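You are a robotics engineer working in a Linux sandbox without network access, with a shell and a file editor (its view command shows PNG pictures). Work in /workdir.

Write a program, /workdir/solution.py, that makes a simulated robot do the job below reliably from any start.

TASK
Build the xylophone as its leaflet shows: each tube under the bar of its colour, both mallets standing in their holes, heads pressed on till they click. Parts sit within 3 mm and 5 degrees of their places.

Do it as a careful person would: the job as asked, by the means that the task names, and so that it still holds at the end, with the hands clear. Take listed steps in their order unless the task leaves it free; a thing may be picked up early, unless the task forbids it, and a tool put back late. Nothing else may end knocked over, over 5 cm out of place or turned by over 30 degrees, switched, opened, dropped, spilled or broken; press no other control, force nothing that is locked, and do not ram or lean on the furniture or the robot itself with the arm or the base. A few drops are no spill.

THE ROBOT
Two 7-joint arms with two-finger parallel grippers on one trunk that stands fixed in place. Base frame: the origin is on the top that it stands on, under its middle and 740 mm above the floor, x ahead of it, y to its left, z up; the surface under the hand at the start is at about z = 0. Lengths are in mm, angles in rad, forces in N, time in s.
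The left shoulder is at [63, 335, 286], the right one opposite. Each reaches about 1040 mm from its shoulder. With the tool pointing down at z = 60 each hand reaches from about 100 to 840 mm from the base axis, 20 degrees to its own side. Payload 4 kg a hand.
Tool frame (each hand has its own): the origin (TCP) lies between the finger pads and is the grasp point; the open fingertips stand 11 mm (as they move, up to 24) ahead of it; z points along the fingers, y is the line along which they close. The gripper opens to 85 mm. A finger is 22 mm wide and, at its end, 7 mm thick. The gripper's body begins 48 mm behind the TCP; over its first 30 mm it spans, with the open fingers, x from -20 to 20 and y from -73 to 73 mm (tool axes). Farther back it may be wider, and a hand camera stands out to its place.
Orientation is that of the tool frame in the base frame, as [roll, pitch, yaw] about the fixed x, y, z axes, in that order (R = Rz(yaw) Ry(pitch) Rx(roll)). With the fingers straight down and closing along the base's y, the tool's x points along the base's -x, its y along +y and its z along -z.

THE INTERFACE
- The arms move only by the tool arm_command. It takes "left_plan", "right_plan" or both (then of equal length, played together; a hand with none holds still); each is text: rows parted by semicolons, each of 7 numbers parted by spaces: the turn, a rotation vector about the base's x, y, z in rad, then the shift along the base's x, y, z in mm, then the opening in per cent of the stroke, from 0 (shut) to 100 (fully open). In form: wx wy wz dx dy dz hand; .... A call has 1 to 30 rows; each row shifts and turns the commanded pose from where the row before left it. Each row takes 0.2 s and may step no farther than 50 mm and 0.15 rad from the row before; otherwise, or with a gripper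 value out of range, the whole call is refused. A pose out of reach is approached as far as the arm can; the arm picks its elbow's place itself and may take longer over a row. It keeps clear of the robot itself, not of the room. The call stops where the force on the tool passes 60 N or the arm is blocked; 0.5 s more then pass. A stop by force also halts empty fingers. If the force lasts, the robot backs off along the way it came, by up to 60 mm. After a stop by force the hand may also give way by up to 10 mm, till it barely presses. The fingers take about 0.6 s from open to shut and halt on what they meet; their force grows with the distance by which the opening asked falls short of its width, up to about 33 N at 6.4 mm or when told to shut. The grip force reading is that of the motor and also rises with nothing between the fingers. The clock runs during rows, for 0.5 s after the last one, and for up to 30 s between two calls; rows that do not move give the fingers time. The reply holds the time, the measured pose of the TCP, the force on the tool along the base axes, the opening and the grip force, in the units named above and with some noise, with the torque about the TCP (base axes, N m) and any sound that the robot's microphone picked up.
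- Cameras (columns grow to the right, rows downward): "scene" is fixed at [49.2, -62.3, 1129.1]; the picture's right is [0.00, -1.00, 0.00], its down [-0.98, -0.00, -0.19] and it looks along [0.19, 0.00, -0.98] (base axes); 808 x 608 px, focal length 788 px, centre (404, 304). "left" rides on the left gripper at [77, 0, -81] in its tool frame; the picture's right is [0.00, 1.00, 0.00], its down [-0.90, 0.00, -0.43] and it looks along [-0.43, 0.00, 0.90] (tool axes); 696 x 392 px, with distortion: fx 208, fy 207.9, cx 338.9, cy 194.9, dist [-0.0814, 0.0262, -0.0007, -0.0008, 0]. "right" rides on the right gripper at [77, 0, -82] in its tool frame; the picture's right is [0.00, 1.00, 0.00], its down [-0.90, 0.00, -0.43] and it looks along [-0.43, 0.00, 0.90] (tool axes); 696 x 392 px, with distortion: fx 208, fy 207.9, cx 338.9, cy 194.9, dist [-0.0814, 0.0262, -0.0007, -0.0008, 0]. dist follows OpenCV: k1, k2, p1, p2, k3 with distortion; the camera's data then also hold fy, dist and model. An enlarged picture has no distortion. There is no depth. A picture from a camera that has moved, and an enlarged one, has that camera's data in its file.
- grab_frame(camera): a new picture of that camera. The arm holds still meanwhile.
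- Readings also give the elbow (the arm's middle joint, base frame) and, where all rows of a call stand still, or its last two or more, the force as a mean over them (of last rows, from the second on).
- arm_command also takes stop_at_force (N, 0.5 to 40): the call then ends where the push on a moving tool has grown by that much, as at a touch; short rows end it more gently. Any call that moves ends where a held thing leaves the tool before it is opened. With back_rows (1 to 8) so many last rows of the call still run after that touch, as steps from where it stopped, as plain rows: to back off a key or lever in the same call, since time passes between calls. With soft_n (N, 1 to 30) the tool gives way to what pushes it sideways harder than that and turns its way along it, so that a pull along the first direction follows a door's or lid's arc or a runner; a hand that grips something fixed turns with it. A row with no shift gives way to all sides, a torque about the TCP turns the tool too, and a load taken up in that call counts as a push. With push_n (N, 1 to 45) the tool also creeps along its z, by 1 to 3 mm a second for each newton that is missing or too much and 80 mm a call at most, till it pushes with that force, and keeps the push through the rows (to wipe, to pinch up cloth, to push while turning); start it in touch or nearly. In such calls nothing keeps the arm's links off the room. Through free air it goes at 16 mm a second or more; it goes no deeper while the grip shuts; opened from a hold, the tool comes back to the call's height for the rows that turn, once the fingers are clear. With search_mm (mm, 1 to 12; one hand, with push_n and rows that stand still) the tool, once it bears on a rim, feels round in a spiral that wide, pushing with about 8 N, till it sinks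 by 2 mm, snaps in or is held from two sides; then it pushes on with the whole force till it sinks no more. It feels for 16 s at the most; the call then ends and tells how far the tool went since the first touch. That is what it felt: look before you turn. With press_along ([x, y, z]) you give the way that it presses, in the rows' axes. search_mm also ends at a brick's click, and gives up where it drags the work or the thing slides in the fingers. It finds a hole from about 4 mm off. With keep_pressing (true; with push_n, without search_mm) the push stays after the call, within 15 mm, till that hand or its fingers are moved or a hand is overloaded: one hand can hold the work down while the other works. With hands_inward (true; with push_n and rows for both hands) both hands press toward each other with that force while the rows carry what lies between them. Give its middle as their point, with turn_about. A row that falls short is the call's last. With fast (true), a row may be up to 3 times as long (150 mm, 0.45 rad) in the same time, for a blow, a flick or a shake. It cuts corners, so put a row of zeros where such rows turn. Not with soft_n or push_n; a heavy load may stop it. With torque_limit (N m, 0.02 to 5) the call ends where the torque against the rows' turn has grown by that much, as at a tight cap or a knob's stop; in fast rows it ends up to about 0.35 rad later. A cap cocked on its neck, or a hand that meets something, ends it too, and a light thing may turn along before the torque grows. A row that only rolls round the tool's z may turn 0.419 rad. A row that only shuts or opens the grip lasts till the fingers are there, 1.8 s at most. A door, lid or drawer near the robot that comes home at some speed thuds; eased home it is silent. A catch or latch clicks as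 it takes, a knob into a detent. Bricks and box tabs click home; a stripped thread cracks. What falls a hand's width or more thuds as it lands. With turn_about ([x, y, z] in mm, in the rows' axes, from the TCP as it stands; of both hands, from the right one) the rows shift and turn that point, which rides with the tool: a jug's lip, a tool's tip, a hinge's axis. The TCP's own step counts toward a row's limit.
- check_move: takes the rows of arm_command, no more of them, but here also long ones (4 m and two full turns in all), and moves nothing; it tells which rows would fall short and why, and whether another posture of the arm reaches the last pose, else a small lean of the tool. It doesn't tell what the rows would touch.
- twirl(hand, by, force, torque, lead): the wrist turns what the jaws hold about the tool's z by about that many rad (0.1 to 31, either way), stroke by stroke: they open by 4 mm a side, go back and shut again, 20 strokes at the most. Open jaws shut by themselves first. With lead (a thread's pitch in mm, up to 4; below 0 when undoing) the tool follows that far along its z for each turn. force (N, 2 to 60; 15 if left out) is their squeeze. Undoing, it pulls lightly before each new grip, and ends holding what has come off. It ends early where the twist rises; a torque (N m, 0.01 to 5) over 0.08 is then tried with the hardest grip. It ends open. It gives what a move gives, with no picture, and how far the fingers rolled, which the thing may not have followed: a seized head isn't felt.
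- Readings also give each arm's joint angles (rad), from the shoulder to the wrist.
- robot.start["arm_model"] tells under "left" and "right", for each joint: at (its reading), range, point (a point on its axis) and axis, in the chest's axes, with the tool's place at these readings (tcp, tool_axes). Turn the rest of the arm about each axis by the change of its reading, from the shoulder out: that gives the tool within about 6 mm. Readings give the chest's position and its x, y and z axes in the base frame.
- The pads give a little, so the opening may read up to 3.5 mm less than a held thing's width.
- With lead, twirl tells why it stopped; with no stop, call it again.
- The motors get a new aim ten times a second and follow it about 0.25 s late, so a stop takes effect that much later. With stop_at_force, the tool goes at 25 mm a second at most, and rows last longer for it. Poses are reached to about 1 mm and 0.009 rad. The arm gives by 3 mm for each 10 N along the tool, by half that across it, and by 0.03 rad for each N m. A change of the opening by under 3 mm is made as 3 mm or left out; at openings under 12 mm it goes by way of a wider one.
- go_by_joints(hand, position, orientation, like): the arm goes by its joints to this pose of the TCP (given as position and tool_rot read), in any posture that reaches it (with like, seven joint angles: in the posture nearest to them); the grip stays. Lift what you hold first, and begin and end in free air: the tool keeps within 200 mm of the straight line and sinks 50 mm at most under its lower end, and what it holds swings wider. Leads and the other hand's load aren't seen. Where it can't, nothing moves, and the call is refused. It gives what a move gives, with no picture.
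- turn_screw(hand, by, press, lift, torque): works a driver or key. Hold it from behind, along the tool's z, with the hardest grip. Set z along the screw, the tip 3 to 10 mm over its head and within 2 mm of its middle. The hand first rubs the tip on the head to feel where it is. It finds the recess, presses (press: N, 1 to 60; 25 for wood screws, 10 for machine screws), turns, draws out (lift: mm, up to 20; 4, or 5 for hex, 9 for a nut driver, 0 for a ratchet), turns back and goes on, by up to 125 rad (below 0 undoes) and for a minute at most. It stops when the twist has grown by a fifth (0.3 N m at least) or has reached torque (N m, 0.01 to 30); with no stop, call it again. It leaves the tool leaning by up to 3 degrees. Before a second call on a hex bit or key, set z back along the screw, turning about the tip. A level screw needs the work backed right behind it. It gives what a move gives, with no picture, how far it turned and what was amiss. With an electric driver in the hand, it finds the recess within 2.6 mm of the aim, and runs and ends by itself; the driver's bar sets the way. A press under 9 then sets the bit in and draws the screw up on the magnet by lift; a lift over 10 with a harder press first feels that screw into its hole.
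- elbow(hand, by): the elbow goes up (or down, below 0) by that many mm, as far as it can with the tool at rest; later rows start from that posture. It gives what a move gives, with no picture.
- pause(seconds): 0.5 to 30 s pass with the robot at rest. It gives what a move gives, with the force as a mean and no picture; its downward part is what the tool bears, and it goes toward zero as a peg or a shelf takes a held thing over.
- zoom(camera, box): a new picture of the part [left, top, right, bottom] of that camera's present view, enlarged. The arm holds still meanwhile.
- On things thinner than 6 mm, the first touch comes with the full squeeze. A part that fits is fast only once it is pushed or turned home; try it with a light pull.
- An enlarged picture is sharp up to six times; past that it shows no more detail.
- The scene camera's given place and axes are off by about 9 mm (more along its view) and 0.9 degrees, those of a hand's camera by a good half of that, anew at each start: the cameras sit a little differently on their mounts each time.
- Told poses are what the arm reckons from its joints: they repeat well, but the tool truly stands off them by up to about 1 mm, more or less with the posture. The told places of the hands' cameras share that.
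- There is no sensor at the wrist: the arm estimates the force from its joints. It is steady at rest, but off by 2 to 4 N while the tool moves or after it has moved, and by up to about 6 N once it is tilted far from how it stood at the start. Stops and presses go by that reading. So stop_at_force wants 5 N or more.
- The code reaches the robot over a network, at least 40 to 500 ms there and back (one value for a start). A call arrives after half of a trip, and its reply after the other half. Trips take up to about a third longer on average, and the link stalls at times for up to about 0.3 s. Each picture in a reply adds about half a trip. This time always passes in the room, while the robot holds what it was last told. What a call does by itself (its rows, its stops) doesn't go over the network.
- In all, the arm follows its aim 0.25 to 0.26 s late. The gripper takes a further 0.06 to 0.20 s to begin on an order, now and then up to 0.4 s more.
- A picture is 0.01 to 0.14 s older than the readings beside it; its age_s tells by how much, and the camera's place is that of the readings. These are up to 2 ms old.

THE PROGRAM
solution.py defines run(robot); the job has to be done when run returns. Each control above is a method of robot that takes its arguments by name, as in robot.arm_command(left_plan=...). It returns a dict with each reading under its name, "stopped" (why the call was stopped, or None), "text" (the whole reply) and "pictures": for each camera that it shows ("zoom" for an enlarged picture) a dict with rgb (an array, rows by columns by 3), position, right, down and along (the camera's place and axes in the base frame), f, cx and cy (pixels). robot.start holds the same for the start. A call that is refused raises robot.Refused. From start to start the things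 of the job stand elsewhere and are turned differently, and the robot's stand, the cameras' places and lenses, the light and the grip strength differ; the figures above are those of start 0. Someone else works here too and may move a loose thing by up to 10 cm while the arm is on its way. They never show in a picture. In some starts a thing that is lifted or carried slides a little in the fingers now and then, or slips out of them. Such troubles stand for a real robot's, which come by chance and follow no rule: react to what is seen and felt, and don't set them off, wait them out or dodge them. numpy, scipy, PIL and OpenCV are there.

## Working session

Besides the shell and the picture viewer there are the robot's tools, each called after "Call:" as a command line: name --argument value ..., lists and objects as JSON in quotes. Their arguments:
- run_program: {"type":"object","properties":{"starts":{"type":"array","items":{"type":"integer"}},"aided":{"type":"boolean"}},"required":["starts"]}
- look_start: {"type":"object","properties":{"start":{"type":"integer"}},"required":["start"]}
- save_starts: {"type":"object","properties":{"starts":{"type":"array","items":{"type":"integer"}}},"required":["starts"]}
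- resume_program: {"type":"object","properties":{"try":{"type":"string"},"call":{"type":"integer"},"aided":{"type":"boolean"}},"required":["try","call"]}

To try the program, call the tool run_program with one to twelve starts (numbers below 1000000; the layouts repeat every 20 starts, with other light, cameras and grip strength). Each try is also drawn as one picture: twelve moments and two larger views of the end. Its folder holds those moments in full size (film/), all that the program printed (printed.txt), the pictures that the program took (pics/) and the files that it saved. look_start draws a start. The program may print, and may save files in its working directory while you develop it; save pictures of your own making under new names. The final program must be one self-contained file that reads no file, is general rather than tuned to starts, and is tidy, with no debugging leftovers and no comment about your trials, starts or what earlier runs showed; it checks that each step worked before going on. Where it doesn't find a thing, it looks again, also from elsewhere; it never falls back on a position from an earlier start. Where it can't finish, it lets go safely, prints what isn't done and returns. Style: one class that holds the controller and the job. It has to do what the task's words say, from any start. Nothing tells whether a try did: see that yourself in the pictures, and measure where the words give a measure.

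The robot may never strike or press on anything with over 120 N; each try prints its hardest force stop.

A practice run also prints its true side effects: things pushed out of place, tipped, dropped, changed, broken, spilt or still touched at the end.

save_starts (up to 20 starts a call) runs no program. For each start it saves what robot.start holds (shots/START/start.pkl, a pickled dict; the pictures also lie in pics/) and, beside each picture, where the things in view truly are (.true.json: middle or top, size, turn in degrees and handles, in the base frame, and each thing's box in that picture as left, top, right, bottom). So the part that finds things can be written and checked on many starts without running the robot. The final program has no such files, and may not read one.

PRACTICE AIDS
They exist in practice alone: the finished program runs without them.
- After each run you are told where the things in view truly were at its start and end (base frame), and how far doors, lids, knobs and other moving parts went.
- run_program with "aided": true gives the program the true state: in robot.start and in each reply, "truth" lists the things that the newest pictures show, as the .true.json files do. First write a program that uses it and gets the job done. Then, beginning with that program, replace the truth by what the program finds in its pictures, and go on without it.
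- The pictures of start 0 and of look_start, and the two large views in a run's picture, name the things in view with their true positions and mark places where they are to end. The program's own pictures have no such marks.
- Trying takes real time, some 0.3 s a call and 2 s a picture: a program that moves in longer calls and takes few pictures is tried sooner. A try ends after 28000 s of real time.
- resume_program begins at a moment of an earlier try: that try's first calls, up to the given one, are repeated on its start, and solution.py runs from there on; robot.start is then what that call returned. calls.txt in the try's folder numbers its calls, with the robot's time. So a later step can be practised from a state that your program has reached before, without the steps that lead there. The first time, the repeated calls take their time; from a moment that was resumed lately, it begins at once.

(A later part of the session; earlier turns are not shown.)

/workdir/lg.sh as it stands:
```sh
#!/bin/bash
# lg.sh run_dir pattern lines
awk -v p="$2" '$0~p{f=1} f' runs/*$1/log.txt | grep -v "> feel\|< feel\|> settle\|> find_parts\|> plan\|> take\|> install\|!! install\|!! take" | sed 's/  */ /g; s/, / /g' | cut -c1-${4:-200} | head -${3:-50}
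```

Call:
run_program --starts '[259,266,267,268,269,270,271,272]' --aided true

```text
start 259: the program ran to its end; ended at 887 s after 569 calls; force stops 0; side effects: none; picture: runs/026_start259/film.png
truly, at the start (base frame, mm): red resonator tube middle [347.0, -208.0, 37.0], turned 143.0 degrees; red-dot bar middle [377.0, 293.0, 6.0], turned -92.0 degrees; orange resonator tube middle [219.0, 57.0, 33.0], turned 89.0 degrees; orange-dot bar middle [494.0, 86.0, 6.0], turned 10.0 degrees; yellow resonator tube middle [194.0, -271.0, 29.0], turned 144.0 degrees; yellow-dot bar middle [418.0, 417.0, 6.0], turned -86.0 degrees; green resonator tube middle [285.0, -279.0, 24.0], turned -34.0 degrees; green-dot bar middle [214.0, 181.0, 6.0], turned 70.0 degrees; blue resonator tube middle [157.0, -117.0, 21.0], turned -37.0 degrees; blue-dot bar middle [406.0, 354.0, 6.0], turned -80.0 degrees; mallet stick middle [461.0, -294.0, 19.0], turned -108.0 degrees; mallet stick middle [446.0, -340.0, 19.0], turned -108.0 degrees; mallet head middle [421.0, -221.0, 12.0], turned 159.0 degrees; mallet head middle [265.0, -344.0, 12.0], turned 165.0 degrees; xylophone leaflet middle [634.0, 37.0, 133.0], turned -90.0 degrees; xylophone frame middle [378.0, -10.0, 57.0], turned -90.0 degrees
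truly, at the end (base frame, mm): red resonator tube middle [398.0, 99.0, 51.0], turned 136.0 degrees; red-dot bar middle [398.0, 100.0, 100.0], turned 85.0 degrees; orange resonator tube middle [393.0, 57.0, 55.0], turned 86.0 degrees; orange-dot bar middle [395.0, 57.0, 100.0], turned 85.0 degrees; yellow resonator tube middle [391.0, 15.0, 59.0], turned 136.0 degrees; yellow-dot bar middle [391.0, 15.0, 100.0], turned -95.0 degrees; green resonator tube middle [386.0, -27.0, 64.0], turned -20.0 degrees; green-dot bar middle [387.0, -26.0, 100.0], turned -95.0 degrees; blue resonator tube middle [384.0, -68.0, 67.0], turned 4.0 degrees; blue-dot bar middle [383.0, -68.0, 100.0], turned -96.0 degrees; mallet stick middle [411.0, -123.0, 116.0], turned 67.0 degrees; mallet stick middle [348.0, -117.0, 116.0], turned 164.0 degrees; mallet head middle [411.0, -123.0, 199.0], turned 125.0 degrees; mallet head middle [348.0, -117.0, 200.0], turned -155.0 degrees; brown pizza-style box right front ear middle [127.0, -601.0, 2.0], turned to -0.0 degrees (shut 90.0, open 0.0); yellow plug middle [223.0, 624.0, 6.0], turned 148.0 degrees
truly, parts that move: brown pizza-style box right front ear turns from 90 (shut) to 0 (open) degrees: -0 at the start, -0 to -0 on the way, -0 at the end; brown pizza-style box right side turns from 90 (shut) to 0 (open) degrees: 0 at the start, 0 to 0 on the way, 0 at the end; brown pizza-style box left front ear turns from 90 (shut) to 0 (open) degrees: -0 at the start, -0 to -0 on the way, -0 at the end; brown pizza-style box front wall turns from 90 (shut) to 0 (open) degrees: -0 at the start, -0 to -0 on the way, -0 at the end; brown pizza-style box wall top turns from 90 (shut) to 0 (open) degrees: -0 at the start, -0 to -0 on the way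, -0 at the end; brown pizza-style box inner wall turns from 90 (shut) to 0 (open) degrees: -0 at the start, -0 to -0 on the way, -0 at the end
Setback: the green bar slipped out.
Setback: the frame is not where it was.
Setback: the red bar slipped out.
The xylophone is built.

start 266: the program ran to its end; ended at 839 s after 509 calls; force stops 0; side effects: none; picture: runs/026_start266/film.png
truly, at the start (base frame, mm): red resonator tube middle [372.0, -349.0, 37.0], turned 121.0 degrees; red-dot bar middle [410.0, 192.0, 6.0], turned -92.0 degrees; orange resonator tube middle [407.0, -296.0, 33.0], turned 99.0 degrees; orange-dot bar middle [411.0, 83.0, 6.0], turned -89.0 degrees; yellow resonator tube middle [272.0, -74.0, 29.0], turned 39.0 degrees; yellow-dot bar middle [406.0, 304.0, 6.0], turned -87.0 degrees; green resonator tube middle [207.0, -166.0, 24.0], turned 46.0 degrees; green-dot bar middle [367.0, 137.0, 6.0], turned -86.0 degrees; blue resonator tube middle [487.0, 6.0, 21.0], turned -142.0 degrees; blue-dot bar middle [379.0, 249.0, 6.0], turned -85.0 degrees; mallet stick middle [433.0, -431.0, 19.0], turned -83.0 degrees; mallet stick middle [439.0, -479.0, 19.0], turned -83.0 degrees; mallet head middle [538.0, -366.0, 12.0], turned 46.0 degrees; mallet head middle [324.0, -508.0, 12.0], turned -94.0 degrees; stick rest middle [436.0, -455.0, 10.0], turned -83.0 degrees; xylophone leaflet middle [632.0, -110.0, 133.0], turned -90.0 degrees
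truly, at the end (base frame, mm): red resonator tube middle [378.0, -5.0, 51.0], turned -167.0 degrees; red-dot bar middle [379.0, -5.0, 100.0], turned -89.0 degrees; orange resonator tube middle [377.0, -47.0, 55.0], turned 103.0 degrees; orange-dot bar middle [379.0, -47.0, 100.0], turned -90.0 degrees; yellow resonator tube middle [378.0, -89.0, 59.0], turned -8.0 degrees; yellow-dot bar middle [378.0, -88.0, 100.0], turned -90.0 degrees; green resonator tube middle [378.0, -131.0, 64.0], turned 61.0 degrees; green-dot bar middle [377.0, -131.0, 100.0], turned -89.0 degrees; blue resonator tube middle [379.0, -172.0, 67.0], turned -165.0 degrees; blue-dot bar middle [377.0, -172.0, 100.0], turned -90.0 degrees; mallet stick middle [347.0, -224.0, 116.0], turned 178.0 degrees; mallet stick middle [410.0, -224.0, 116.0], turned 136.0 degrees; mallet head middle [410.0, -224.0, 199.0], turned 1.0 degrees; mallet head middle [347.0, -225.0, 199.0], turned -56.0 degrees; brown pizza-style box right front ear middle [127.0, -701.0, 2.0], turned to -0.0 degrees (shut 90.0, open 0.0); brown pizza-style box inner wall middle [245.0, -641.0, 2.0], turned to -0.0 degrees (shut 90.0, open 0.0)
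truly, parts that move: brown pizza-style box right front ear turns from 90 (shut) to 0 (open) degrees: -0 at the start, -0 to -0 on the way, -0 at the end; brown pizza-style box inner wall turns from 90 (shut) to 0 (open) degrees: -0 at the start, -0 to -0 on the way, -0 at the end; brown pizza-style box left front ear turns from 90 (shut) to 0 (open) degrees: -0 at the start, -0 to -0 on the way, -0 at the end
Setback: the blue bar slipped out.
Setback: the green bar slipped out.
Setback: the red bar slipped out.
Setback: the red bar is not where it was.
Setback: there is no grip on the blue bar.
The xylophone is built.

start 267: the program ran to its end; ended at 886 s after 467 calls; force stops 0; side effects: none; picture: runs/026_start267/film.png
truly, at the start (base frame, mm): red resonator tube middle [376.0, -258.0, 37.0], turned -170.0 degrees; red-dot bar middle [438.0, 239.0, 6.0], turned -90.0 degrees; orange resonator tube middle [193.0, -420.0, 33.0], turned -157.0 degrees; orange-dot bar middle [151.0, -65.0, 6.0], turned 127.0 degrees; yellow resonator tube middle [142.0, -205.0, 29.0], turned 12.0 degrees; yellow-dot bar middle [450.0, 364.0, 6.0], turned -92.0 degrees; green resonator tube middle [300.0, -272.0, 24.0], turned 161.0 degrees; green-dot bar middle [258.0, 127.0, 6.0], turned -73.0 degrees; blue resonator tube middle [576.0, -337.0, 21.0], turned 102.0 degrees; blue-dot bar middle [237.0, 261.0, 6.0], turned -90.0 degrees; mallet stick middle [339.0, -373.0, 19.0], turned -76.0 degrees; mallet stick middle [350.0, -420.0, 19.0], turned -77.0 degrees; mallet head middle [212.0, -192.0, 12.0], turned 59.0 degrees; mallet head middle [221.0, -291.0, 12.0], turned -43.0 degrees; xylophone leaflet middle [535.0, -77.0, 133.0], turned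 -84.0 degrees; xylophone frame middle [328.0, -60.0, 57.0], turned -90.0 degrees
truly, at the end (base frame, mm): red resonator tube middle [328.0, 46.0, 51.0], turned -126.0 degrees; red-dot bar middle [328.0, 45.0, 100.0], turned -90.0 degrees; orange resonator tube middle [328.0, 3.0, 55.0], turned -38.0 degrees; orange-dot bar middle [328.0, 3.0, 100.0], turned -90.0 degrees; yellow resonator tube middle [328.0, -38.0, 59.0], turned 1.0 degrees; yellow-dot bar middle [328.0, -38.0, 100.0], turned -90.0 degrees; green resonator tube middle [328.0, -80.0, 64.0], turned -171.0 degrees; green-dot bar middle [329.0, -81.0, 100.0], turned -90.0 degrees; blue resonator tube middle [328.0, -123.0, 67.0], turned -169.0 degrees; blue-dot bar middle [329.0, -122.0, 100.0], turned -90.0 degrees; mallet stick middle [296.0, -175.0, 116.0], turned -179.0 degrees; mallet stick middle [361.0, -175.0, 116.0], turned 139.0 degrees; mallet head middle [361.0, -175.0, 199.0], turned -30.0 degrees; mallet head middle [296.0, -175.0, 199.0], turned -28.0 degrees; brown pizza-style box front wall middle [195.0, -650.0, 2.0], turned to -0.0 degrees (shut 90.0, open 0.0); brown pizza-style box wall top middle [195.0, -620.0, 2.0], turned to -0.0 degrees (shut 90.0, open 0.0)
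truly, parts that move: brown pizza-style box front wall turns from 90 (shut) to 0 (open) degrees: -0 at the start, -0 to -0 on the way, -0 at the end; brown pizza-style box wall top turns from 90 (shut) to 0 (open) degrees: -0 at the start, -0 to -0 on the way, -0 at the end; brown pizza-style box left front ear turns from 90 (shut) to 0 (open) degrees: -0 at the start, -0 to -0 on the way, -0 at the end; brown pizza-style box inner wall turns from 90 (shut) to 0 (open) degrees: -0 at the start, -0 to -0 on the way, -0 at the end
Setback: the green bar slipped out.
Setback: the yellow bar slipped out.
The xylophone is built.

start 268: the program ran to its end; ended at 816 s after 487 calls; force stops 0; side effects: none; picture: runs/026_start268/film.png
truly, at the start (base frame, mm): red resonator tube middle [200.0, -675.0, 37.0], turned -89.0 degrees; red-dot bar middle [384.0, -7.0, 6.0], turned -88.0 degrees; orange resonator tube middle [392.0, -512.0, 33.0], turned 80.0 degrees; orange-dot bar middle [219.0, -128.0, 6.0], turned 98.0 degrees; yellow resonator tube middle [267.0, -499.0, 29.0], turned -160.0 degrees; yellow-dot bar middle [357.0, 128.0, 6.0], turned -87.0 degrees; green resonator tube middle [173.0, -266.0, 24.0], turned -142.0 degrees; green-dot bar middle [353.0, -60.0, 6.0], turned -87.0 degrees; blue resonator tube middle [318.0, -715.0, 21.0], turned 59.0 degrees; blue-dot bar middle [349.0, 61.0, 6.0], turned -89.0 degrees; mallet stick middle [357.0, -602.0, 19.0], turned -79.0 degrees; mallet stick middle [366.0, -650.0, 19.0], turned -80.0 degrees; mallet head middle [448.0, -708.0, 12.0], turned -100.0 degrees; mallet head middle [230.0, -599.0, 12.0], turned 44.0 degrees; brown pizza-style box inner wall middle [195.0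, -841.0, 2.0], turned to -0.0 degrees (shut 90.0, open 0.0); stick rest middle [361.0, -626.0, 10.0], turned -80.0 degrees
truly, at the end (base frame, mm): red resonator tube middle [328.0, -205.0, 51.0], turned 31.0 degrees; red-dot bar middle [328.0, -205.0, 100.0], turned -89.0 degrees; orange resonator tube middle [328.0, -247.0, 55.0], turned 169.0 degrees; orange-dot bar middle [329.0, -248.0, 100.0], turned 90.0 degrees; yellow resonator tube middle [328.0, -289.0, 59.0], turned -174.0 degrees; yellow-dot bar middle [329.0, -289.0, 100.0], turned -89.0 degrees; green resonator tube middle [329.0, -330.0, 64.0], turned -170.0 degrees; green-dot bar middle [329.0, -331.0, 100.0], turned 90.0 degrees; blue resonator tube middle [328.0, -374.0, 67.0], turned 104.0 degrees; blue-dot bar middle [328.0, -373.0, 100.0], turned -90.0 degrees; mallet stick middle [296.0, -425.0, 116.0], turned 27.0 degrees; mallet stick middle [360.0, -425.0, 116.0], turned 31.0 degrees; mallet head middle [296.0, -425.0, 200.0], turned -70.0 degrees; mallet head middle [360.0, -425.0, 199.0], turned 88.0 degrees; brown pizza-style box inner wall middle [195.0, -841.0, 2.0], turned to -0.0 degrees (shut 90.0, open 0.0); stick rest middle [361.0, -626.0, 10.0], turned -80.0 degrees
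truly, parts that move: brown pizza-style box inner wall turns from 90 (shut) to 0 (open) degrees: -0 at the start, -0 to -0 on the way, -0 at the end; brown pizza-style box left front ear turns from 90 (shut) to 0 (open) degrees: -0 at the start, -0 to -0 on the way, -0 at the end
Setback: the green bar slipped out.
Setback: the yellow bar slipped out.
The xylophone is built.

start 269: the program ran to its end; ended at 637 s after 346 calls; force stops 0; side effects: none; picture: runs/026_start269/film.png
truly, at the start (base frame, mm): red resonator tube middle [603.0, -375.0, 37.0], turned -6.0 degrees; red-dot bar middle [298.0, 192.0, 6.0], turned -84.0 degrees; orange resonator tube middle [164.0, -371.0, 33.0], turned 152.0 degrees; orange-dot bar middle [159.0, -22.0, 6.0], turned 1.0 degrees; yellow resonator tube middle [421.0, -333.0, 29.0], turned -3.0 degrees; yellow-dot bar middle [486.0, 319.0, 6.0], turned -93.0 degrees; green resonator tube middle [241.0, -73.0, 24.0], turned 29.0 degrees; green-dot bar middle [375.0, 85.0, 6.0], turned -110.0 degrees; blue resonator tube middle [267.0, -313.0, 21.0], turned -92.0 degrees; blue-dot bar middle [394.0, 265.0, 6.0], turned -86.0 degrees; mallet stick middle [428.0, -429.0, 19.0], turned -76.0 degrees; mallet stick middle [440.0, -477.0, 19.0], turned -76.0 degrees; mallet head middle [168.0, -245.0, 12.0], turned 31.0 degrees; mallet head middle [331.0, -333.0, 12.0], turned 117.0 degrees; xylophone frame middle [378.0, -110.0, 57.0], turned -90.0 degrees; xylophone leaflet middle [615.0, -112.0, 133.0], turned -91.0 degrees
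truly, at the end (base frame, mm): red resonator tube middle [377.0, -5.0, 51.0], turned 131.0 degrees; red-dot bar middle [298.0, 192.0, 6.0], turned -84.0 degrees; orange resonator tube middle [377.0, -47.0, 55.0], turned -87.0 degrees; orange-dot bar middle [464.0, 330.0, 8.0], turned -148.0 degrees; yellow resonator tube middle [378.0, -89.0, 59.0], turned 55.0 degrees; yellow-dot bar middle [379.0, -89.0, 100.0], turned -91.0 degrees; green resonator tube middle [378.0, -131.0, 64.0], turned 29.0 degrees; green-dot bar middle [378.0, -131.0, 100.0], turned -91.0 degrees; blue resonator tube middle [378.0, -173.0, 67.0], turned 57.0 degrees; blue-dot bar middle [379.0, -173.0, 100.0], turned 90.0 degrees; mallet stick middle [428.0, -429.0, 19.0], turned -76.0 degrees; mallet stick middle [440.0, -477.0, 19.0], turned -76.0 degrees; mallet head middle [168.0, -245.0, 12.0], turned 31.0 degrees; mallet head middle [331.0, -333.0, 12.0], turned 117.0 degrees; brown pizza-style box right front ear middle [127.0, -701.0, 2.0], turned to -0.0 degrees (shut 90.0, open 0.0); brown pizza-style box inner wall middle [245.0, -641.0, 2.0], turned to -0.0 degrees (shut 90.0, open 0.0)
truly, parts that move: brown pizza-style box right front ear turns from 90 (shut) to 0 (open) degrees: -0 at the start, -0 to -0 on the way, -0 at the end; brown pizza-style box inner wall turns from 90 (shut) to 0 (open) degrees: -0 at the start, -0 to -0 on the way, -0 at the end; brown pizza-style box left front ear turns from 90 (shut) to 0 (open) degrees: -0 at the start, -0 to -0 on the way, -0 at the end
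Setback: the orange bar slipped out.
Setback: it found no way there; nothing moved.
Setback: there is no room to set the orange bar down.
Setback: there is no room to set the orange bar down.
Setback: there is no room to set the orange bar down.
Setback: there is no room to set the orange bar down.
Setback: there is no room to set the orange bar down.
Setback: there is no room to set the orange bar down.
Setback: there is no room to set the orange bar down.
Not in place: orange bar, red bar, first stick, second stick, first head, second head.

start 270: the program ran to its end; ended at 920 s after 489 calls; force stops 0; side effects: none; picture: runs/026_start270/film.png
truly, at the start (base frame, mm): red resonator tube middle [551.0, -389.0, 37.0], turned -80.0 degrees; red-dot bar middle [398.0, 287.0, 6.0], turned -93.0 degrees; orange resonator tube middle [453.0, -203.0, 33.0], turned 138.0 degrees; orange-dot bar middle [363.0, 178.0, 6.0], turned -84.0 degrees; yellow resonator tube middle [476.0, -117.0, 29.0], turned 105.0 degrees; yellow-dot bar middle [195.0, 255.0, 6.0], turned -107.0 degrees; green resonator tube middle [381.0, -194.0, 24.0], turned 165.0 degrees; green-dot bar middle [397.0, 232.0, 6.0], turned -91.0 degrees; blue resonator tube middle [312.0, -186.0, 21.0], turned 81.0 degrees; blue-dot bar middle [474.0, 385.0, 6.0], turned 83.0 degrees; mallet stick middle [408.0, -326.0, 19.0], turned -90.0 degrees; mallet stick middle [408.0, -374.0, 19.0], turned -90.0 degrees; mallet head middle [200.0, -53.0, 12.0], turned -30.0 degrees; mallet head middle [551.0, -269.0, 12.0], turned 163.0 degrees; xylophone frame middle [378.0, -10.0, 57.0], turned -90.0 degrees; xylophone leaflet middle [632.0, -10.0, 133.0], turned -90.0 degrees
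truly, at the end (base frame, mm): red resonator tube middle [378.0, 96.0, 51.0], turned -18.0 degrees; red-dot bar middle [379.0, 95.0, 100.0], turned -90.0 degrees; orange resonator tube middle [378.0, 53.0, 55.0], turned 136.0 degrees; orange-dot bar middle [377.0, 53.0, 100.0], turned -90.0 degrees; yellow resonator tube middle [378.0, 11.0, 59.0], turned 81.0 degrees; yellow-dot bar middle [378.0, 11.0, 100.0], turned -90.0 degrees; green resonator tube middle [378.0, -31.0, 64.0], turned -180.0 degrees; green-dot bar middle [378.0, -31.0, 100.0], turned -90.0 degrees; blue resonator tube middle [378.0, -73.0, 67.0], turned 127.0 degrees; blue-dot bar middle [378.0, -73.0, 100.0], turned 90.0 degrees; mallet stick middle [411.0, -124.0, 116.0], turned 89.0 degrees; mallet stick middle [347.0, -125.0, 116.0], turned 154.0 degrees; mallet head middle [347.0, -125.0, 199.0], turned -45.0 degrees; mallet head middle [411.0, -124.0, 199.0], turned 73.0 degrees; yellow plug middle [223.0, 624.0, 6.0], turned 148.0 degrees; brown pizza-style box right front ear middle [127.0, -601.0, 2.0], turned to -0.0 degrees (shut 90.0, open 0.0)
truly, parts that move: brown pizza-style box right front ear turns from 90 (shut) to 0 (open) degrees: -0 at the start, -0 to -0 on the way, -0 at the end; brown pizza-style box right side turns from 90 (shut) to 0 (open) degrees: 0 at the start, 0 to 0 on the way, 0 at the end; brown pizza-style box left front ear turns from 90 (shut) to 0 (open) degrees: -0 at the start, -0 to -0 on the way, -0 at the end; brown pizza-style box front wall turns from 90 (shut) to 0 (open) degrees: -0 at the start, -0 to -0 on the way, -0 at the end; brown pizza-style box wall top turns from 90 (shut) to 0 (open) degrees: -0 at the start, -0 to -0 on the way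, -0 at the end; brown pizza-style box inner wall turns from 90 (shut) to 0 (open) degrees: -0 at the start, -0 to -0 on the way, -0 at the end
Setback: the green tube is not where it was.
Setback: the green bar slipped out.
Setback: the orange bar slipped out.
The xylophone is built.

start 271: the program ran to its end; ended at 912 s after 484 calls; force stops 0; side effects: none; picture: runs/026_start271/film.png
truly, at the start (base frame, mm): red resonator tube middle [415.0, -562.0, 37.0], turned 70.0 degrees; red-dot bar middle [433.0, -58.0, 6.0], turned -92.0 degrees; orange resonator tube middle [224.0, -474.0, 33.0], turned 17.0 degrees; orange-dot bar middle [331.0, -183.0, 6.0], turned -86.0 degrees; yellow resonator tube middle [144.0, -550.0, 29.0], turned 117.0 degrees; yellow-dot bar middle [295.0, 65.0, 6.0], turned -89.0 degrees; green resonator tube middle [243.0, -704.0, 24.0], turned 77.0 degrees; green-dot bar middle [341.0, -107.0, 6.0], turned -92.0 degrees; blue resonator tube middle [506.0, -722.0, 21.0], turned -171.0 degrees; blue-dot bar middle [354.0, 7.0, 6.0], turned -86.0 degrees; mallet stick middle [369.0, -669.0, 19.0], turned -89.0 degrees; mallet stick middle [370.0, -718.0, 19.0], turned -89.0 degrees; mallet head middle [294.0, -545.0, 12.0], turned 176.0 degrees; mallet head middle [343.0, -581.0, 12.0], turned 131.0 degrees; xylophone frame middle [328.0, -360.0, 57.0], turned -90.0 degrees; xylophone leaflet middle [582.0, -360.0, 133.0], turned -90.0 degrees
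truly, at the end (base frame, mm): red resonator tube middle [327.0, -255.0, 51.0], turned 163.0 degrees; red-dot bar middle [329.0, -256.0, 100.0], turned -90.0 degrees; orange resonator tube middle [328.0, -297.0, 55.0], turned 93.0 degrees; orange-dot bar middle [329.0, -298.0, 100.0], turned -90.0 degrees; yellow resonator tube middle [328.0, -340.0, 59.0], turned 136.0 degrees; yellow-dot bar middle [329.0, -339.0, 100.0], turned -90.0 degrees; green resonator tube middle [328.0, -381.0, 64.0], turned 119.0 degrees; green-dot bar middle [328.0, -381.0, 100.0], turned -90.0 degrees; blue resonator tube middle [328.0, -424.0, 67.0], turned -143.0 degrees; blue-dot bar middle [329.0, -424.0, 100.0], turned -91.0 degrees; mallet stick middle [361.0, -476.0, 116.0], turned 38.0 degrees; mallet stick middle [296.0, -475.0, 116.0], turned 25.0 degrees; mallet head middle [361.0, -476.0, 199.0], turned -84.0 degrees; mallet head middle [296.0, -475.0, 199.0], turned 146.0 degrees
truly, parts that move: brown pizza-style box inner wall turns from 90 (shut) to 0 (open) degrees: -0 at the start, -0 to -0 on the way, -0 at the end; brown pizza-style box left front ear turns from 90 (shut) to 0 (open) degrees: -0 at the start, -0 to -0 on the way, -0 at the end
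Setback: the orange bar slipped out.
Setback: the red bar slipped out.
The xylophone is built.

start 272: the program ran to its end; ended at 731 s after 482 calls; force stops 0; side effects: none; picture: runs/026_start272/film.png
truly, at the start (base frame, mm): red resonator tube middle [183.0, -208.0, 37.0], turned 95.0 degrees; red-dot bar middle [329.0, 197.0, 6.0], turned 95.0 degrees; orange resonator tube middle [229.0, -439.0, 33.0], turned -84.0 degrees; orange-dot bar middle [341.0, 66.0, 6.0], turned -95.0 degrees; yellow resonator tube middle [191.0, -303.0, 29.0], turned -40.0 degrees; yellow-dot bar middle [451.0, 319.0, 6.0], turned -79.0 degrees; green resonator tube middle [250.0, -254.0, 24.0], turned -134.0 degrees; green-dot bar middle [365.0, 133.0, 6.0], turned -92.0 degrees; blue resonator tube middle [488.0, -295.0, 21.0], turned -96.0 degrees; blue-dot bar middle [398.0, 249.0, 6.0], turned -89.0 degrees; mallet stick middle [432.0, -427.0, 19.0], turned -83.0 degrees; mallet stick middle [439.0, -476.0, 19.0], turned -83.0 degrees; mallet head middle [241.0, -136.0, 12.0], turned 157.0 degrees; mallet head middle [420.0, -337.0, 12.0], turned -137.0 degrees; xylophone frame middle [378.0, -110.0, 57.0], turned -90.0 degrees; stick rest middle [435.0, -452.0, 10.0], turned -83.0 degrees
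truly, at the end (base frame, mm): red resonator tube middle [379.0, -4.0, 51.0], turned 93.0 degrees; red-dot bar middle [378.0, -5.0, 100.0], turned 90.0 degrees; orange resonator tube middle [379.0, -46.0, 55.0], turned 15.0 degrees; orange-dot bar middle [378.0, -47.0, 100.0], turned 90.0 degrees; yellow resonator tube middle [378.0, -89.0, 59.0], turned -22.0 degrees; yellow-dot bar middle [379.0, -88.0, 100.0], turned -90.0 degrees; green resonator tube middle [378.0, -131.0, 64.0], turned -119.0 degrees; green-dot bar middle [379.0, -131.0, 100.0], turned -90.0 degrees; blue resonator tube middle [378.0, -173.0, 67.0], turned -68.0 degrees; blue-dot bar middle [379.0, -172.0, 100.0], turned -90.0 degrees; mallet stick middle [347.0, -225.0, 116.0], turned 179.0 degrees; mallet stick middle [411.0, -225.0, 116.0], turned 139.0 degrees; mallet head middle [347.0, -225.0, 199.0], turned 7.0 degrees; mallet head middle [411.0, -225.0, 199.0], turned -151.0 degrees; brown pizza-style box right front ear middle [127.0, -701.0, 2.0], turned to -0.0 degrees (shut 90.0, open 0.0); brown pizza-style box inner wall middle [245.0, -641.0, 2.0], turned to -0.0 degrees (shut 90.0, open 0.0)
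truly, parts that move: brown pizza-style box right front ear turns from 90 (shut) to 0 (open) degrees: -0 at the start, -0 to -0 on the way, -0 at the end; brown pizza-style box inner wall turns from 90 (shut) to 0 (open) degrees: -0 at the start, -0 to -0 on the way, -0 at the end; brown pizza-style box left front ear turns from 90 (shut) to 0 (open) degrees: -0 at the start, -0 to -0 on the way, -0 at the end; brown pizza-style box wall top turns from 90 (shut) to 0 (open) degrees: -0 at the start, -0 to -0 on the way, -0 at the end
Setback: the orange tube slipped out.
Setback: the blue bar slipped out.
Setback: the orange bar slipped out.
The xylophone is built.
```

```bash
cd /workdir && grep -c leant runs/026_*/log.txt | tr '\n' ' '; echo; ./lg.sh 026_start259 "INJECT drop green" 300 200 | grep -v "> travel\|sits\|fit sits\|resonator" | awk 'NR<3 || NR>9' | head -52
```

```text
runs/026_start259/log.txt:0 runs/026_start266/log.txt:0 runs/026_start267/log.txt:0 runs/026_start268/log.txt:0 runs/026_start269/log.txt:0 runs/026_start270/log.txt:0 runs/026_start271/log.txt:0 runs/026_start272/log.txt:0 
 302.5 INJECT drop green bar row 14
 302.5 #198 arm r 21 [309.9 57.0 164.1] F [-0.3 -2.2 -0.3] gap 0.0 E584 q 0.4 0.8 -1.1 1.7 0.8 1.2 -0.5 
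 316.8 #207 arm r 30 [320.2 35.8 228.5] F [-2.5 -1.4 0.3] gap 84.9 E651 q 0.4 0.5 -0.8 1.6 0.4 1.2 -1.5 
 323.7 #208 arm r 9 [331.0 29.8 228.0] F [-0.7 -1.2 0.6] gap 84.9 E661 q 0.5 0.5 -0.6 1.6 0.3 1.2 -2.2 
 326.1 < find_parts [green bar,red bar,orange bar]
 326.1 > choose [green bar,yellow bar,orange bar,red bar]
 326.1 < plan {hand=left take={tool=<417.1 416.6 26.9|4 0> width=28.00 gap=48.00 room=0.00 cost=0.00} leave={tool=<377.3 11.1 120.9|0 0> goal=<377.3 11.1 94.0|0 57> drop=0 cost=0.05} cost=1.05}
 326.1 < choose yellow bar
 326.1 < plan {hand=left take={tool=<417.1 416.6 26.9|4 0> width=28.00 gap=48.00 room=0.00 cost=0.00} leave={tool=<377.3 11.1 120.9|0 0> goal=<377.3 11.1 94.0|0 57> drop=0 cost=0.05} cost=1.05}
 326.1 #211 arm r 29 [150.7 -649.8 400.9] F [-1.8 -1.5 1.8] gap 84.9 E706 q -1.0 0.0 0.3 1.5 -0.0 1.6 0.0 
 334.3 #213 arm l 14 [416.9 416.2 147.1] F [-2.4 3.8 -1.3] gap 85.2 E679 q -0.4 0.4 -0.2 2.0 0.1 0.8 0.1 
 338.0 < find_parts [yellow bar,red bar]
 338.0 #215 arm l 5 [416.8 416.4 57.3] F [0.4 2.4 -0.2] gap 48.3 E643 q -0.3 0.6 -0.1 2.1 0.2 0.5 0.0 
 340.2 fit confirm bar view58 at [417.5 416.4 -0. ] d [ 0. -0. -0.] [ 0.2 0.3 -0. ] agree 0.98 1.00
 340.2 #217 arm l 7 {'stop_at_force': 8.0} [416.8 416.3 26.6] F [-1.0 2.7 -0.3] gap 48.3 E625 q -0.3 0.6 -0.1 2.1 0.2 0.4 -0.0 
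 342.4 fit confirm bar view59 at [417.6 416.3 -0. ] d [ 0. -0. 0.] [ 0. -0.1 -0. ] agree 0.98 0.88
 342.4 #219 arm l 1 [416.9 416.4 26.9] F [-1.0 2.7 -0.3] gap 27.9 E626 q -0.3 0.6 -0.1 2.1 0.2 0.4 -0.0 
 344.2 #220 arm l 4 [417.0 416.7 68.1] F [-1.4 3.4 -0.3] gap 27.9 E649 q -0.4 0.5 -0.2 2.1 0.2 0.5 0.0 
 345.6 < take {hand=left take={tool=<417.3 416.1 26.9|4 0> width=28.00 gap=48.00 room=0.00 cost=0.00} leave={tool=<377.3 11.1 120.9|0 0> goal=<377.3 11.1 94.0|0 57> drop=0 cost=0.05} cost=1.05}
 345.6 > insert yellow bar
 345.6 #222 arm l 15 [375.9 10.6 194.9] F [-0.2 0.5 -0.5] gap 27.9 E662 q 0.6 0.5 -0.3 1.7 0.2 1.0 -1.0 
 349.4 TRUE yellow-dot bar [377.0 10.0 174.0] -90.0 0
 349.4 fit measure_grip bar view60 at [376.4 10.7 168. ] d [ 0. -0. 0.003] [-0. 0.1 0. ] agree 0.95 0.77
 349.4 fit measure_grip bar view60 at [376.2 10.7 167.8] d [-0. -0.001 0.003] [-0.3 0. -0.2] agree 0.95 0.77
 349.4 fit measure_grip bar view60 at [376.2 10.7 167.9] d [-0.001 0.117 0.003] [-1.3 0. -0.2] agree 0.95 0.77
 349.4 fit measure_grip bar view60 at [376.1 10.7 167.7] d [ 0.001 -0.119 0.002] [ 0.8 0.1 -0.3] agree 0.95 0.77
 349.4 fit measure_grip bar view60 at [376.4 10.7 168.1] d [-0.002 0.244 0.003] [-2.3 0. -0.4] agree 0.95 0.77
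 349.4 fit measure_grip bar view60 at [376.4 10.7 168.4] d [ 0.002 -0.238 0.002] [2.3 0.1 0.3] agree 0.90 0.76
 349.4 fit follow_frame frame view60 at [377.3 -9.8 -0. ] d [-0. -0. -0.] [-0.1 0.1 -0. ] agree 0.91 0.37
 349.4 #224 arm l 3 [376.5 10.9 158.1] F [0.2 2.1 1.1] gap 27.9 E652 q 0.6 0.5 -0.3 1.7 0.2 0.9 -1.0 
 351.1 TRUE yellow-dot bar [378.0 11.0 137.0] -90.0 0
 351.1 fit measure_grip bar view61 at [376.8 11. 131. ] d [-0. -0. 0.] [-0. 0. 0.] agree 0.94 0.76
 351.1 fit measure_grip bar view61 at [376.9 11. 131. ] d [ 0. -0. 0.] [0. 0. 0.] agree 0.94 0.76
 351.1 fit measure_grip bar view61 at [376.9 11. 131.1] d [-0. 0.118 0.001] [-1. 0. 0.] agree 0.94 0.76
 351.1 fit measure_grip bar view61 at [376.8 11. 130.9] d [ 0. -0.118 -0. ] [ 1. 0. -0.1] agree 0.94 0.77
 351.1 fit measure_grip bar view61 at [377. 11. 131.3] d [-0.001 0.245 0.001] [-2.1 0. -0.1] agree 0.94 0.76
 351.1 fit measure_grip bar view61 at [376.6 11. 130.9] d [ 0.001 -0.243 -0. ] [ 2.1 0. -0.3] agree 0.94 0.77
 351.1 fit follow_frame frame view61 at [377.6 -9.9 0. ] d [-0. 0. -0.001] [ 0.3 -0. 0. ] agree 0.90 0.39
 351.1 > enter yellow bar <377.2 11.0 140.1|0 0> 0
 351.1 #226 arm l 2 [377.5 11.0 144.2] F [1.0 1.0 0.6] gap 27.9 E648 q 0.6 0.5 -0.3 1.7 0.2 0.9 -1.0 
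 352.6 #227 arm l 6 {'stop_at_force': 8.0} [377.3 11.4 132.8] F [-0.6 1.3 -0.1] gap 27.9 E644 q 0.6 0.6 -0.3 1.8 0.2 0.9 -1.0 
 354.4 #228 arm l 3 {'stop_at_force': 12.0} [377.4 10.8 122.4] F [-1.7 2.1 0.8] gap 27.9 E641 q 0.6 0.6 -0.3 1.8 0.2 0.8 -1.0 
 355.7 TRUE yellow-dot bar [379.0 11.0 101.0] -90.0 0
 355.7 fit measure_grip bar view62 at [377.8 10.9 95.3] d [ 0. 0. -0.] [ 0. 0. -0.] agree 0.89 0.76
 355.7 fit measure_grip bar view62 at [378.2 10.9 95.8] d [ 0. 0.003 -0. ] [0.4 0. 0.5] agree 0.91 0.76
 355.7 fit measure_grip bar view62 at [378.3 10.9 95.9] d [-0.001 0.12 -0. ] [-0.6 0. 0.4] agree 0.91 0.76
 355.7 fit measure_grip bar view62 at [378.2 10.9 95.7] d [ 0.001 -0.114 -0. ] [1.5 0. 0.4] agree 0.91 0.76
 355.7 fit measure_grip bar view62 at [378.3 10.9 95.9] d [-0.001 0.247 -0.001] [-1.7 0. 0.2] agree 0.91 0.77
 355.7 fit measure_grip bar view62 at [377.7 10.9 95.9] d [ 0.002 -0.214 0. ] [2.2 0.1 0.4] agree 0.87 0.76
 355.7 < enter True
 355.7 > let_go 34.00
 355.7 #230 arm l 1 [377.4 10.8 122.2] F [-1.7 2.0 1.3] gap 33.9 E641 q 0.6 0.6 -0.3 1.8 0.2 0.8 -1.0 
```

```bash
cd /workdir && ./lg.sh 026_start269 "INJECT drop orange" 300 260 | grep -v "sits\|fit sits\|resonator" | awk 'NR<3 || NR>18' | head -56; grep -B12 -m1 "orange tube slipped" runs/026_start272/log.txt | sed 's/  */ /g; s/, / /g' | cut -c1-200;  grep -A40 -m1 "orange tube slipped" runs/026_start272/log.txt | grep TRUE
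```

```text
 422.9 INJECT drop orange bar row 13
 422.9 #257 arm l 20 [361.8 -44.6 189.4] F [-3.6 -0.3 0.0] gap 0.0 E647 q 0.7 0.5 -0.3 1.6 0.2 1.1 -0.9 
 452.4 #273 arm l 21 [399.9 -48.1 229.1] F [-1.3 -0.8 -0.7] gap 84.9 E646 q 0.7 0.5 -0.2 1.4 0.1 1.2 -1.0 
 458.0 > travel <357.4 -6.6 229.0|108 0>
 458.0 #276 arm l 17 [358.4 -5.8 229.5] F [0.8 -0.9 0.9] gap 84.9 E672 q 0.9 0.4 0.2 1.6 -0.1 1.1 -2.7 
 462.8 > find_fallen orange bar [view68,view69,view70,view71,view72,view73] [361.8 -44.6 0. ]
 462.8 > choose [orange bar,red bar]
 462.8 < plan {hand=left take={tool=<350.6 -31.2 140.9|-18 20> width=12.00 gap=32.00 room=0.00 cost=0.02} leave={tool=<406.4 296.4 72.0|12 76> goal=<428.7 319.1 63.3|0 57> drop=0 cost=1.88} cost=2.29}
 462.8 < choose orange bar
 462.8 < plan {hand=left take={tool=<350.6 -31.2 140.9|-18 20> width=12.00 gap=32.00 room=0.00 cost=0.02} leave={tool=<406.4 296.4 72.0|12 76> goal=<428.7 319.1 63.3|0 57> drop=0 cost=1.88} cost=2.29}
 462.8 > travel <350.6 -31.2 260.9|-18 20>
 462.8 #279 arm l 21 [351.2 -30.1 260.6] F [0.0 0.3 -0.2] gap 84.9 E615 q 0.6 0.7 -0.4 1.2 0.1 1.6 -0.6 
 498.4 < find_parts [red bar,second head]
 498.4 fit confirm bar view74 at [344.6 -35.8 109.2] d [-0.002 0.002 -0.004] [ 2.1 -1.1 0.1] agree 0.74 1.00
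 498.4 #281 arm l 6 [353.1 -32.2 170.5] F [-1.0 -0.9 3.2] gap 32.0 E592 q 0.6 0.8 -0.4 1.3 0.1 1.4 -0.6 
 500.9 fit confirm bar view75 at [344.8 -35.1 109.3] d [ 0. -0.004 0.005] [0.2 0.7 0.1] agree 0.80 1.00
 500.9 #283 arm l 6 {'stop_at_force': 8.0} [352.9 -31.2 140.6] F [-1.3 -2.4 2.3] gap 32.0 E582 q 0.6 0.8 -0.4 1.3 0.1 1.3 -0.6 
 503.2 fit confirm bar view76 at [346.5 -35.2 109.3] d [-0.001 -0.006 0.002] [ 1.7 -0. 0. ] agree 0.80 0.87
 503.2 #285 arm l 1 [353.0 -31.7 141.5] F [-1.3 -2.8 2.2] gap 12.0 E583 q 0.6 0.8 -0.4 1.3 0.1 1.3 -0.6 
 504.9 #286 arm l 4 [353.2 -31.6 181.4] F [-0.4 0.1 -1.7] gap 12.0 E596 q 0.6 0.7 -0.4 1.3 0.1 1.4 -0.6 
 506.5 < take {hand=left take={tool=<352.7 -32.2 141.0|-18 20> width=12.00 gap=32.00 room=0.00 cost=0.02} leave={tool=<406.4 296.4 72.0|12 76> goal=<428.7 319.1 63.3|0 57> drop=0 cost=1.88} cost=2.29}
 506.5 > set_aside orange bar [<428.7 319.1 63.3|0 57>]
 506.5 > travel <405.6 296.7 116.3|12 75>
 506.5 #288 arm l 6 [370.2 50.7 194.2] F [-1.1 -1.5 -0.1] gap 12.0 E628 q 0.7 0.6 -0.3 1.5 0.3 1.4 -0.8 
 508.8 #289 arm l 7 [393.5 167.4 194.2] F [-1.2 -2.9 -1.5] gap 12.0 E644 q 0.8 0.6 -0.1 1.8 0.6 1.3 -1.2 
 511.0 #290 arm l 7 [405.9 268.3 192.4] F [0.1 -4.4 -2.0] gap 12.0 E609 q 1.0 0.7 0.1 2.1 1.0 1.3 -1.9 
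 513.1 #291 arm l 5 [406.0 296.9 116.1] F [-0.6 -4.2 -0.6] gap 12.0 E505 q 1.1 1.0 0.2 2.1 1.1 1.2 -2.3 
 514.9 #292 arm l 10 {'stop_at_force': 8.0} [405.6 296.3 74.8] F [-1.5 -4.1 0.9] gap 12.0 E459 q 1.1 1.1 0.2 2.1 1.1 1.2 -2.3 stopped in row 10 (left hand): 
 517.8 > let_go 24.00
 517.8 #293 arm l 1 [405.5 296.4 73.6] F [-1.9 -3.5 -1.1] gap 23.9 E461 q 1.1 1.1 0.2 2.1 1.1 1.1 -2.3 
 519.0 #294 arm l 4 [417.4 284.6 90.9] F [-2.4 -2.4 -3.0] gap 23.9 E480 q 1.1 1.1 0.2 2.1 1.1 1.2 -2.3 
 520.5 #295 arm l 4 [417.0 285.3 160.1] F [-1.3 -4.4 -1.8] gap 23.9 E548 q 1.1 0.9 0.2 2.1 1.1 1.3 -2.1 
 522.0 > look_for orange bar
 522.0 #296 arm l 1 [417.0 285.4 160.3] F [-0.7 -3.7 -0.9] gap 85.1 E548 q 1.1 0.9 0.2 2.1 1.1 1.3 -2.2 
 523.4 > travel <462.8 312.8 296.6|-1 0>
 523.4 #298 arm l 4 [433.8 303.5 173.7] F [-1.3 -2.5 0.4] gap 85.1 E624 q 0.9 0.6 0.1 2.2 1.1 1.1 -1.9 
 525.3 #299 arm l 4 [449.9 315.9 203.7] F [-0.8 -0.8 -2.3] gap 85.1 E684 q 0.5 0.3 -0.1 2.1 0.9 1.0 -1.3 
 526.9 #300 arm l 4 [459.2 315.8 252.0] F [-0.9 -1.1 0.9] gap 85.1 E695 q -0.1 0.2 -0.4 1.8 0.4 1.1 -0.5 
 528.6 #301 arm l 4 [462.8 312.7 296.4] F [-2.2 -0.9 0.2] gap 85.1 E691 q -0.3 0.3 -0.5 1.6 0.1 1.3 -0.1 
 530.2 TRUE orange-dot bar [464.0 330.0 8.0] -148.0 178
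 530.2 TRUE purple patch lead [402.0 433.0 3.0] None None
 530.2 > travel <418.7 359.7 296.6|112 0>
 530.2 #304 arm l 24 [418.8 358.8 296.5] F [-1.0 -0.8 -0.3] gap 85.1 E702 q -0.2 0.1 -0.1 1.7 0.0 1.3 -1.9 
 536.4 > travel <401.8 292.2 296.6|-116 0>
 536.4 #307 arm l 30 [401.6 294.1 296.3] F [-1.3 0.5 -0.2] gap 85.1 E703 q -0.4 0.1 -0.6 1.8 0.1 1.3 1.7 
 543.9 #308 arm l 3 [400.8 292.3 296.3] F [-0.4 1.3 0.9] gap 85.1 E703 q -0.4 0.1 -0.6 1.8 0.1 1.3 1.8 
 545.3 < find_parts [red bar]
 545.3 > travel <437.9 285.8 296.6|-59 0>
 545.3 #311 arm l 11 [437.4 285.7 295.9] F [-1.8 -1.6 1.0] gap 85.1 E696 q -0.3 0.2 -0.5 1.7 0.1 1.3 0.8 
 549.7 > travel <453.6 348.3 296.6|55 0>
 549.7 #314 arm l 24 [453.8 348.5 295.6] F [-2.4 -2.0 0.1] gap 85.1 E695 q -0.2 0.2 -0.1 1.6 0.0 1.3 -1.0 
 555.9 > travel <393.8 343.3 296.6|158 0>
 555.9 #317 arm l 17 [393.6 343.3 296.7] F [1.8 -1.1 -0.3] gap 85.1 E704 q 0.0 0.1 0.1 1.8 -0.0 1.2 -2.7 
 560.7 > find_fallen orange bar [view77,view78,view79,view80,view81,view82] [425.692 322.064 67.529]
 560.7 > choose [orange bar,red bar]
 560.7 < plan {hand=left take={tool=<455.8 341.4 29.5|121 52> width=28.00 gap=48.00 room=0.00 cost=0.18} leave={tool=<451.6 356.2 63.9|-45 80> goal=<465.8 342.0 63.3|0 57> drop=0 cost=2.04} cost=3.32}
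 191.6 > plan orange tube
 191.6 < plan {hand=right take={tool=<233.3 -439.5 77.3|-30 12> width=30.00 gap=50.00 room=0.00 cost=0.54} leave={tool=<378.9 -43.0 99.3|60 12> goal=<377.2 -46.0 22.0|0 57> drop=4 cost=0.99} cost=1.82
 191.6 > travel <233.3 -439.5 197.3|-30 12>
 191.6 #122 arm r 17 [232.9 -439.3 197.3] F [0.9 2.0 -0.9] gap 85.1 E704 q -0.7 0.1 -0.2 2.2 0.0 1.1 0.0 
 199.2 > find_parts [view32]
 199.2 < find_parts [orange tube,second head,first head]
 199.2 #124 arm r 6 [232.2 -440.0 107.2] F [0.5 1.3 0.2] gap 50.4 E687 q -0.7 0.3 -0.2 2.4 0.1 0.7 -0.1 
 201.6 fit confirm tube view33 at [ 229.2 -438.5 -0.5] d [ 0. 0. -0.006] [-0.2 -0.1 -0.5] agree 0.97 1.00
 201.6 #126 arm r 7 {'stop_at_force': 8.0} [232.7 -439.8 76.9] F [0.0 1.2 -1.8] gap 50.4 E672 q -0.7 0.4 -0.2 2.4 0.1 0.6 -0.1 
 203.7 fit confirm tube view34 at [ 229.1 -437.9 -0.6] d [ 0. 0. -0.003] [-0. 0.6 -0.6] agree 0.97 1.00
 203.7 #128 arm r 1 [232.8 -439.9 77.1] F [-0.1 1.0 -1.8] gap 29.2 E673 q -0.7 0.4 -0.2 2.4 0.1 0.6 -0.1 
 205.1 #129 arm r 4 [232.7 -440.0 117.1] F [1.3 0.8 -3.0] gap 0.0 E691 q -0.7 0.3 -0.2 2.3 0.1 0.7 -0.1 stopped in row 4 (right hand): the held thing left the tool; the commanded pose is now the measu
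 206.4 !! take RuntimeError('the orange tube slipped out')
 209.9      TRUE orange resonator tube [229.0, -438.0, 33.0] -75.0 0
 222.6      TRUE brown pizza-style box wall top [245.0, -670.0, 2.0] None None
```

```bash
cd /workdir && python - <<'EOF'
import glob,re,collections
n=0;c=collections.Counter()
for d in sorted(glob.glob('runs/0*_start*')):
    try: L=open(d+'/log.txt').read().split('\n')
    except: continue
    n+=1
    for k,l in enumerate(L):
        if 'held thing left' in l:
            nm=[re.search(r'the (\w+ \w+) sl',x) for x in L[k:k+4]];nm=[m[1] for m in nm if m]
            inj='INJECT' in L[k-1]
            kind=nm[0].split()[1] if nm else '?'
            c[kind,inj]+=1
            if kind!='bar' and not inj: print(d,nm[:1],re.sub(' +',' ',l)[:130])
print(n,c)
EOF
./lg.sh 026_start269 " 560.7 > choose" 60 300 | grep -v "sits\|fit sits\|resonator" | tail -n +4 | head -32
```

```text
runs/017_start201 ['blue tube']  150.6 #65 arm l 11 [247.6, -200.3, 181.3] F [-0.9, -1.0, 0.3] gap 0.0 q 0.8 0.8 -0.5 1.2 -0.1 1.2 -1.4 heard: thud | stopped in r
runs/017_start201 ['blue tube']  150.6 keys {'stopped': 'stopped in row 5 (left hand): the held thing left the tool; the commanded pose is now the measured one', 
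runs/018_start206 ['first head']  802.7 #450 arm r 16 [381.0, -66.5, 192.1] F [-1.1, -0.9, -1.3] gap 0.0 q 0.4 0.4 -0.5 1.8 0.2 1.0 -0.2 heard: thud | stopped in r
runs/026_start272 ['orange tube']  205.1 #129 arm r 4 [232.7, -440.0, 117.1] F [1.3, 0.8, -3.0] gap 0.0 E691 q -0.7 0.3 -0.2 2.3 0.1 0.7 -0.1 stopped in row 4 (righ
127 Counter({('bar', False): 26, ('tube', False): 3, ('head', False): 1})
```

```bash
cd /workdir && awk '$1>356' runs/026_start259/log.txt | grep -v "> travel\|sits\|fit measure\|> plan\|> find" | sed 's/  */ /g; s/, / /g' | awk '/frame is not/{exit} {print}' | tail -32 | cut -c1-260
```

```text
 412.4 #276 arm l 4 [377.6 95.6 223.6] F [0.5 1.3 0.9] gap 33.9 E687 q 0.4 0.3 -0.3 1.8 0.1 1.1 -0.8 
 413.8 TRUE red-dot bar [378.0 95.0 100.0] -90.0 0
 413.8 fit follow_frame frame view77 at [378.2 -10.1 0.2] d [ 0. 0. -0.] [ 0.4 -0.2 0.2] agree 0.78 0.24
 413.8 > choose [green bar]
 413.8 < plan {hand=left take={tool=<229.8 59.3 29.2|-133 19> width=28.00 gap=48.00 room=0.00 cost=0.08} leave={tool=<414.1 -30.8 123.2|0 20> goal=<378.0 -30.9 94.0|0 57> drop=6 cost=2.26} cost=3.17}
 413.8 < choose green bar
 413.8 > take green bar
 413.8 < plan {hand=left take={tool=<229.8 59.3 29.2|-133 19> width=28.00 gap=48.00 room=0.00 cost=0.08} leave={tool=<414.1 -30.8 123.2|0 20> goal=<378.0 -30.9 94.0|0 57> drop=6 cost=2.26} cost=3.17}
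 413.8 #279 arm l 24 [229.8 59.4 149.2] F [1.3 1.8 -0.2] gap 85.2 E655 q 0.7 0.5 -0.8 2.0 0.7 1.1 0.4 
 420.7 < find_parts [green bar]
 420.7 #281 arm l 6 [229.8 60.0 59.0] F [-0.9 2.7 0.6] gap 48.3 E610 q 0.8 0.7 -0.6 2.1 0.9 0.9 0.2 
 422.8 fit confirm bar view79 at [255.3 86.1 0. ] d [ 0. -0. 0.002] [-0.1 -0.2 0. ] agree 0.96 0.92
 422.8 #283 arm l 7 {'stop_at_force': 8.0} [230.8 60.0 29.2] F [0.2 2.0 1.0] gap 48.3 E591 q 0.9 0.8 -0.6 2.1 1.0 0.9 0.1 
 425.0 fit confirm bar view80 at [255.4 86.1 0. ] d [ 0. -0. -0.001] [0.1 0. 0. ] agree 0.99 0.92
 425.0 #285 arm l 1 [230.9 59.9 29.3] F [0.2 1.8 0.9] gap 27.9 E591 q 0.9 0.8 -0.6 2.1 1.0 0.9 0.1 
 426.5 #286 arm l 4 [230.8 59.8 69.6] F [0.6 2.3 -0.1] gap 27.9 E615 q 0.8 0.7 -0.7 2.1 0.9 1.0 0.2 
 427.9 < take {hand=left take={tool=<230.5 60.0 29.2|-133 20> width=28.00 gap=48.00 room=0.00 cost=0.08} leave={tool=<414.1 -30.8 123.2|0 20> goal=<378.0 -30.9 94.0|0 57> drop=6 cost=2.26} cost=3.17}
 427.9 > insert green bar
 427.9 #288 arm l 27 [414.6 -30.9 197.0] F [-0.3 2.0 -2.6] gap 27.9 E585 q 0.5 0.8 -0.3 1.1 -0.0 1.5 -0.8 
 434.1 TRUE red resonator tube [398.0 99.0 51.0] 136.0 0
 434.1 TRUE red-dot bar [397.0 91.0 107.0] -85.0 10
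 434.1 TRUE orange resonator tube [393.0 57.0 55.0] 86.0 0
 434.1 TRUE orange-dot bar [395.0 56.0 100.0] 85.0 0
 434.1 TRUE yellow resonator tube [391.0 15.0 59.0] 136.0 0
 434.1 TRUE yellow-dot bar [391.0 15.0 100.0] -95.0 0
 434.1 TRUE green resonator tube [386.0 -27.0 64.0] -20.0 0
 434.1 TRUE green-dot bar [381.0 -31.0 165.0] 91.0 15
 434.1 TRUE blue resonator tube [384.0 -68.0 67.0] 4.0 0
 434.1 TRUE blue-dot bar [383.0 -68.0 100.0] -96.0 0
 434.1 TRUE xylophone frame [389.0 -5.0 57.0] -95.0 0
 434.1 fit follow_frame frame view81 at [378. -9.9 -0.1] d [0. 0. 0.] [ 0.1 0. -0.1] agree 0.13 0.12
 434.1 fit follow_frame frame view81 at [378.7 -9. -0. ] d [0. 0. 0.] [ 0.8 1. -0. ] agree 0.13 0.12
```

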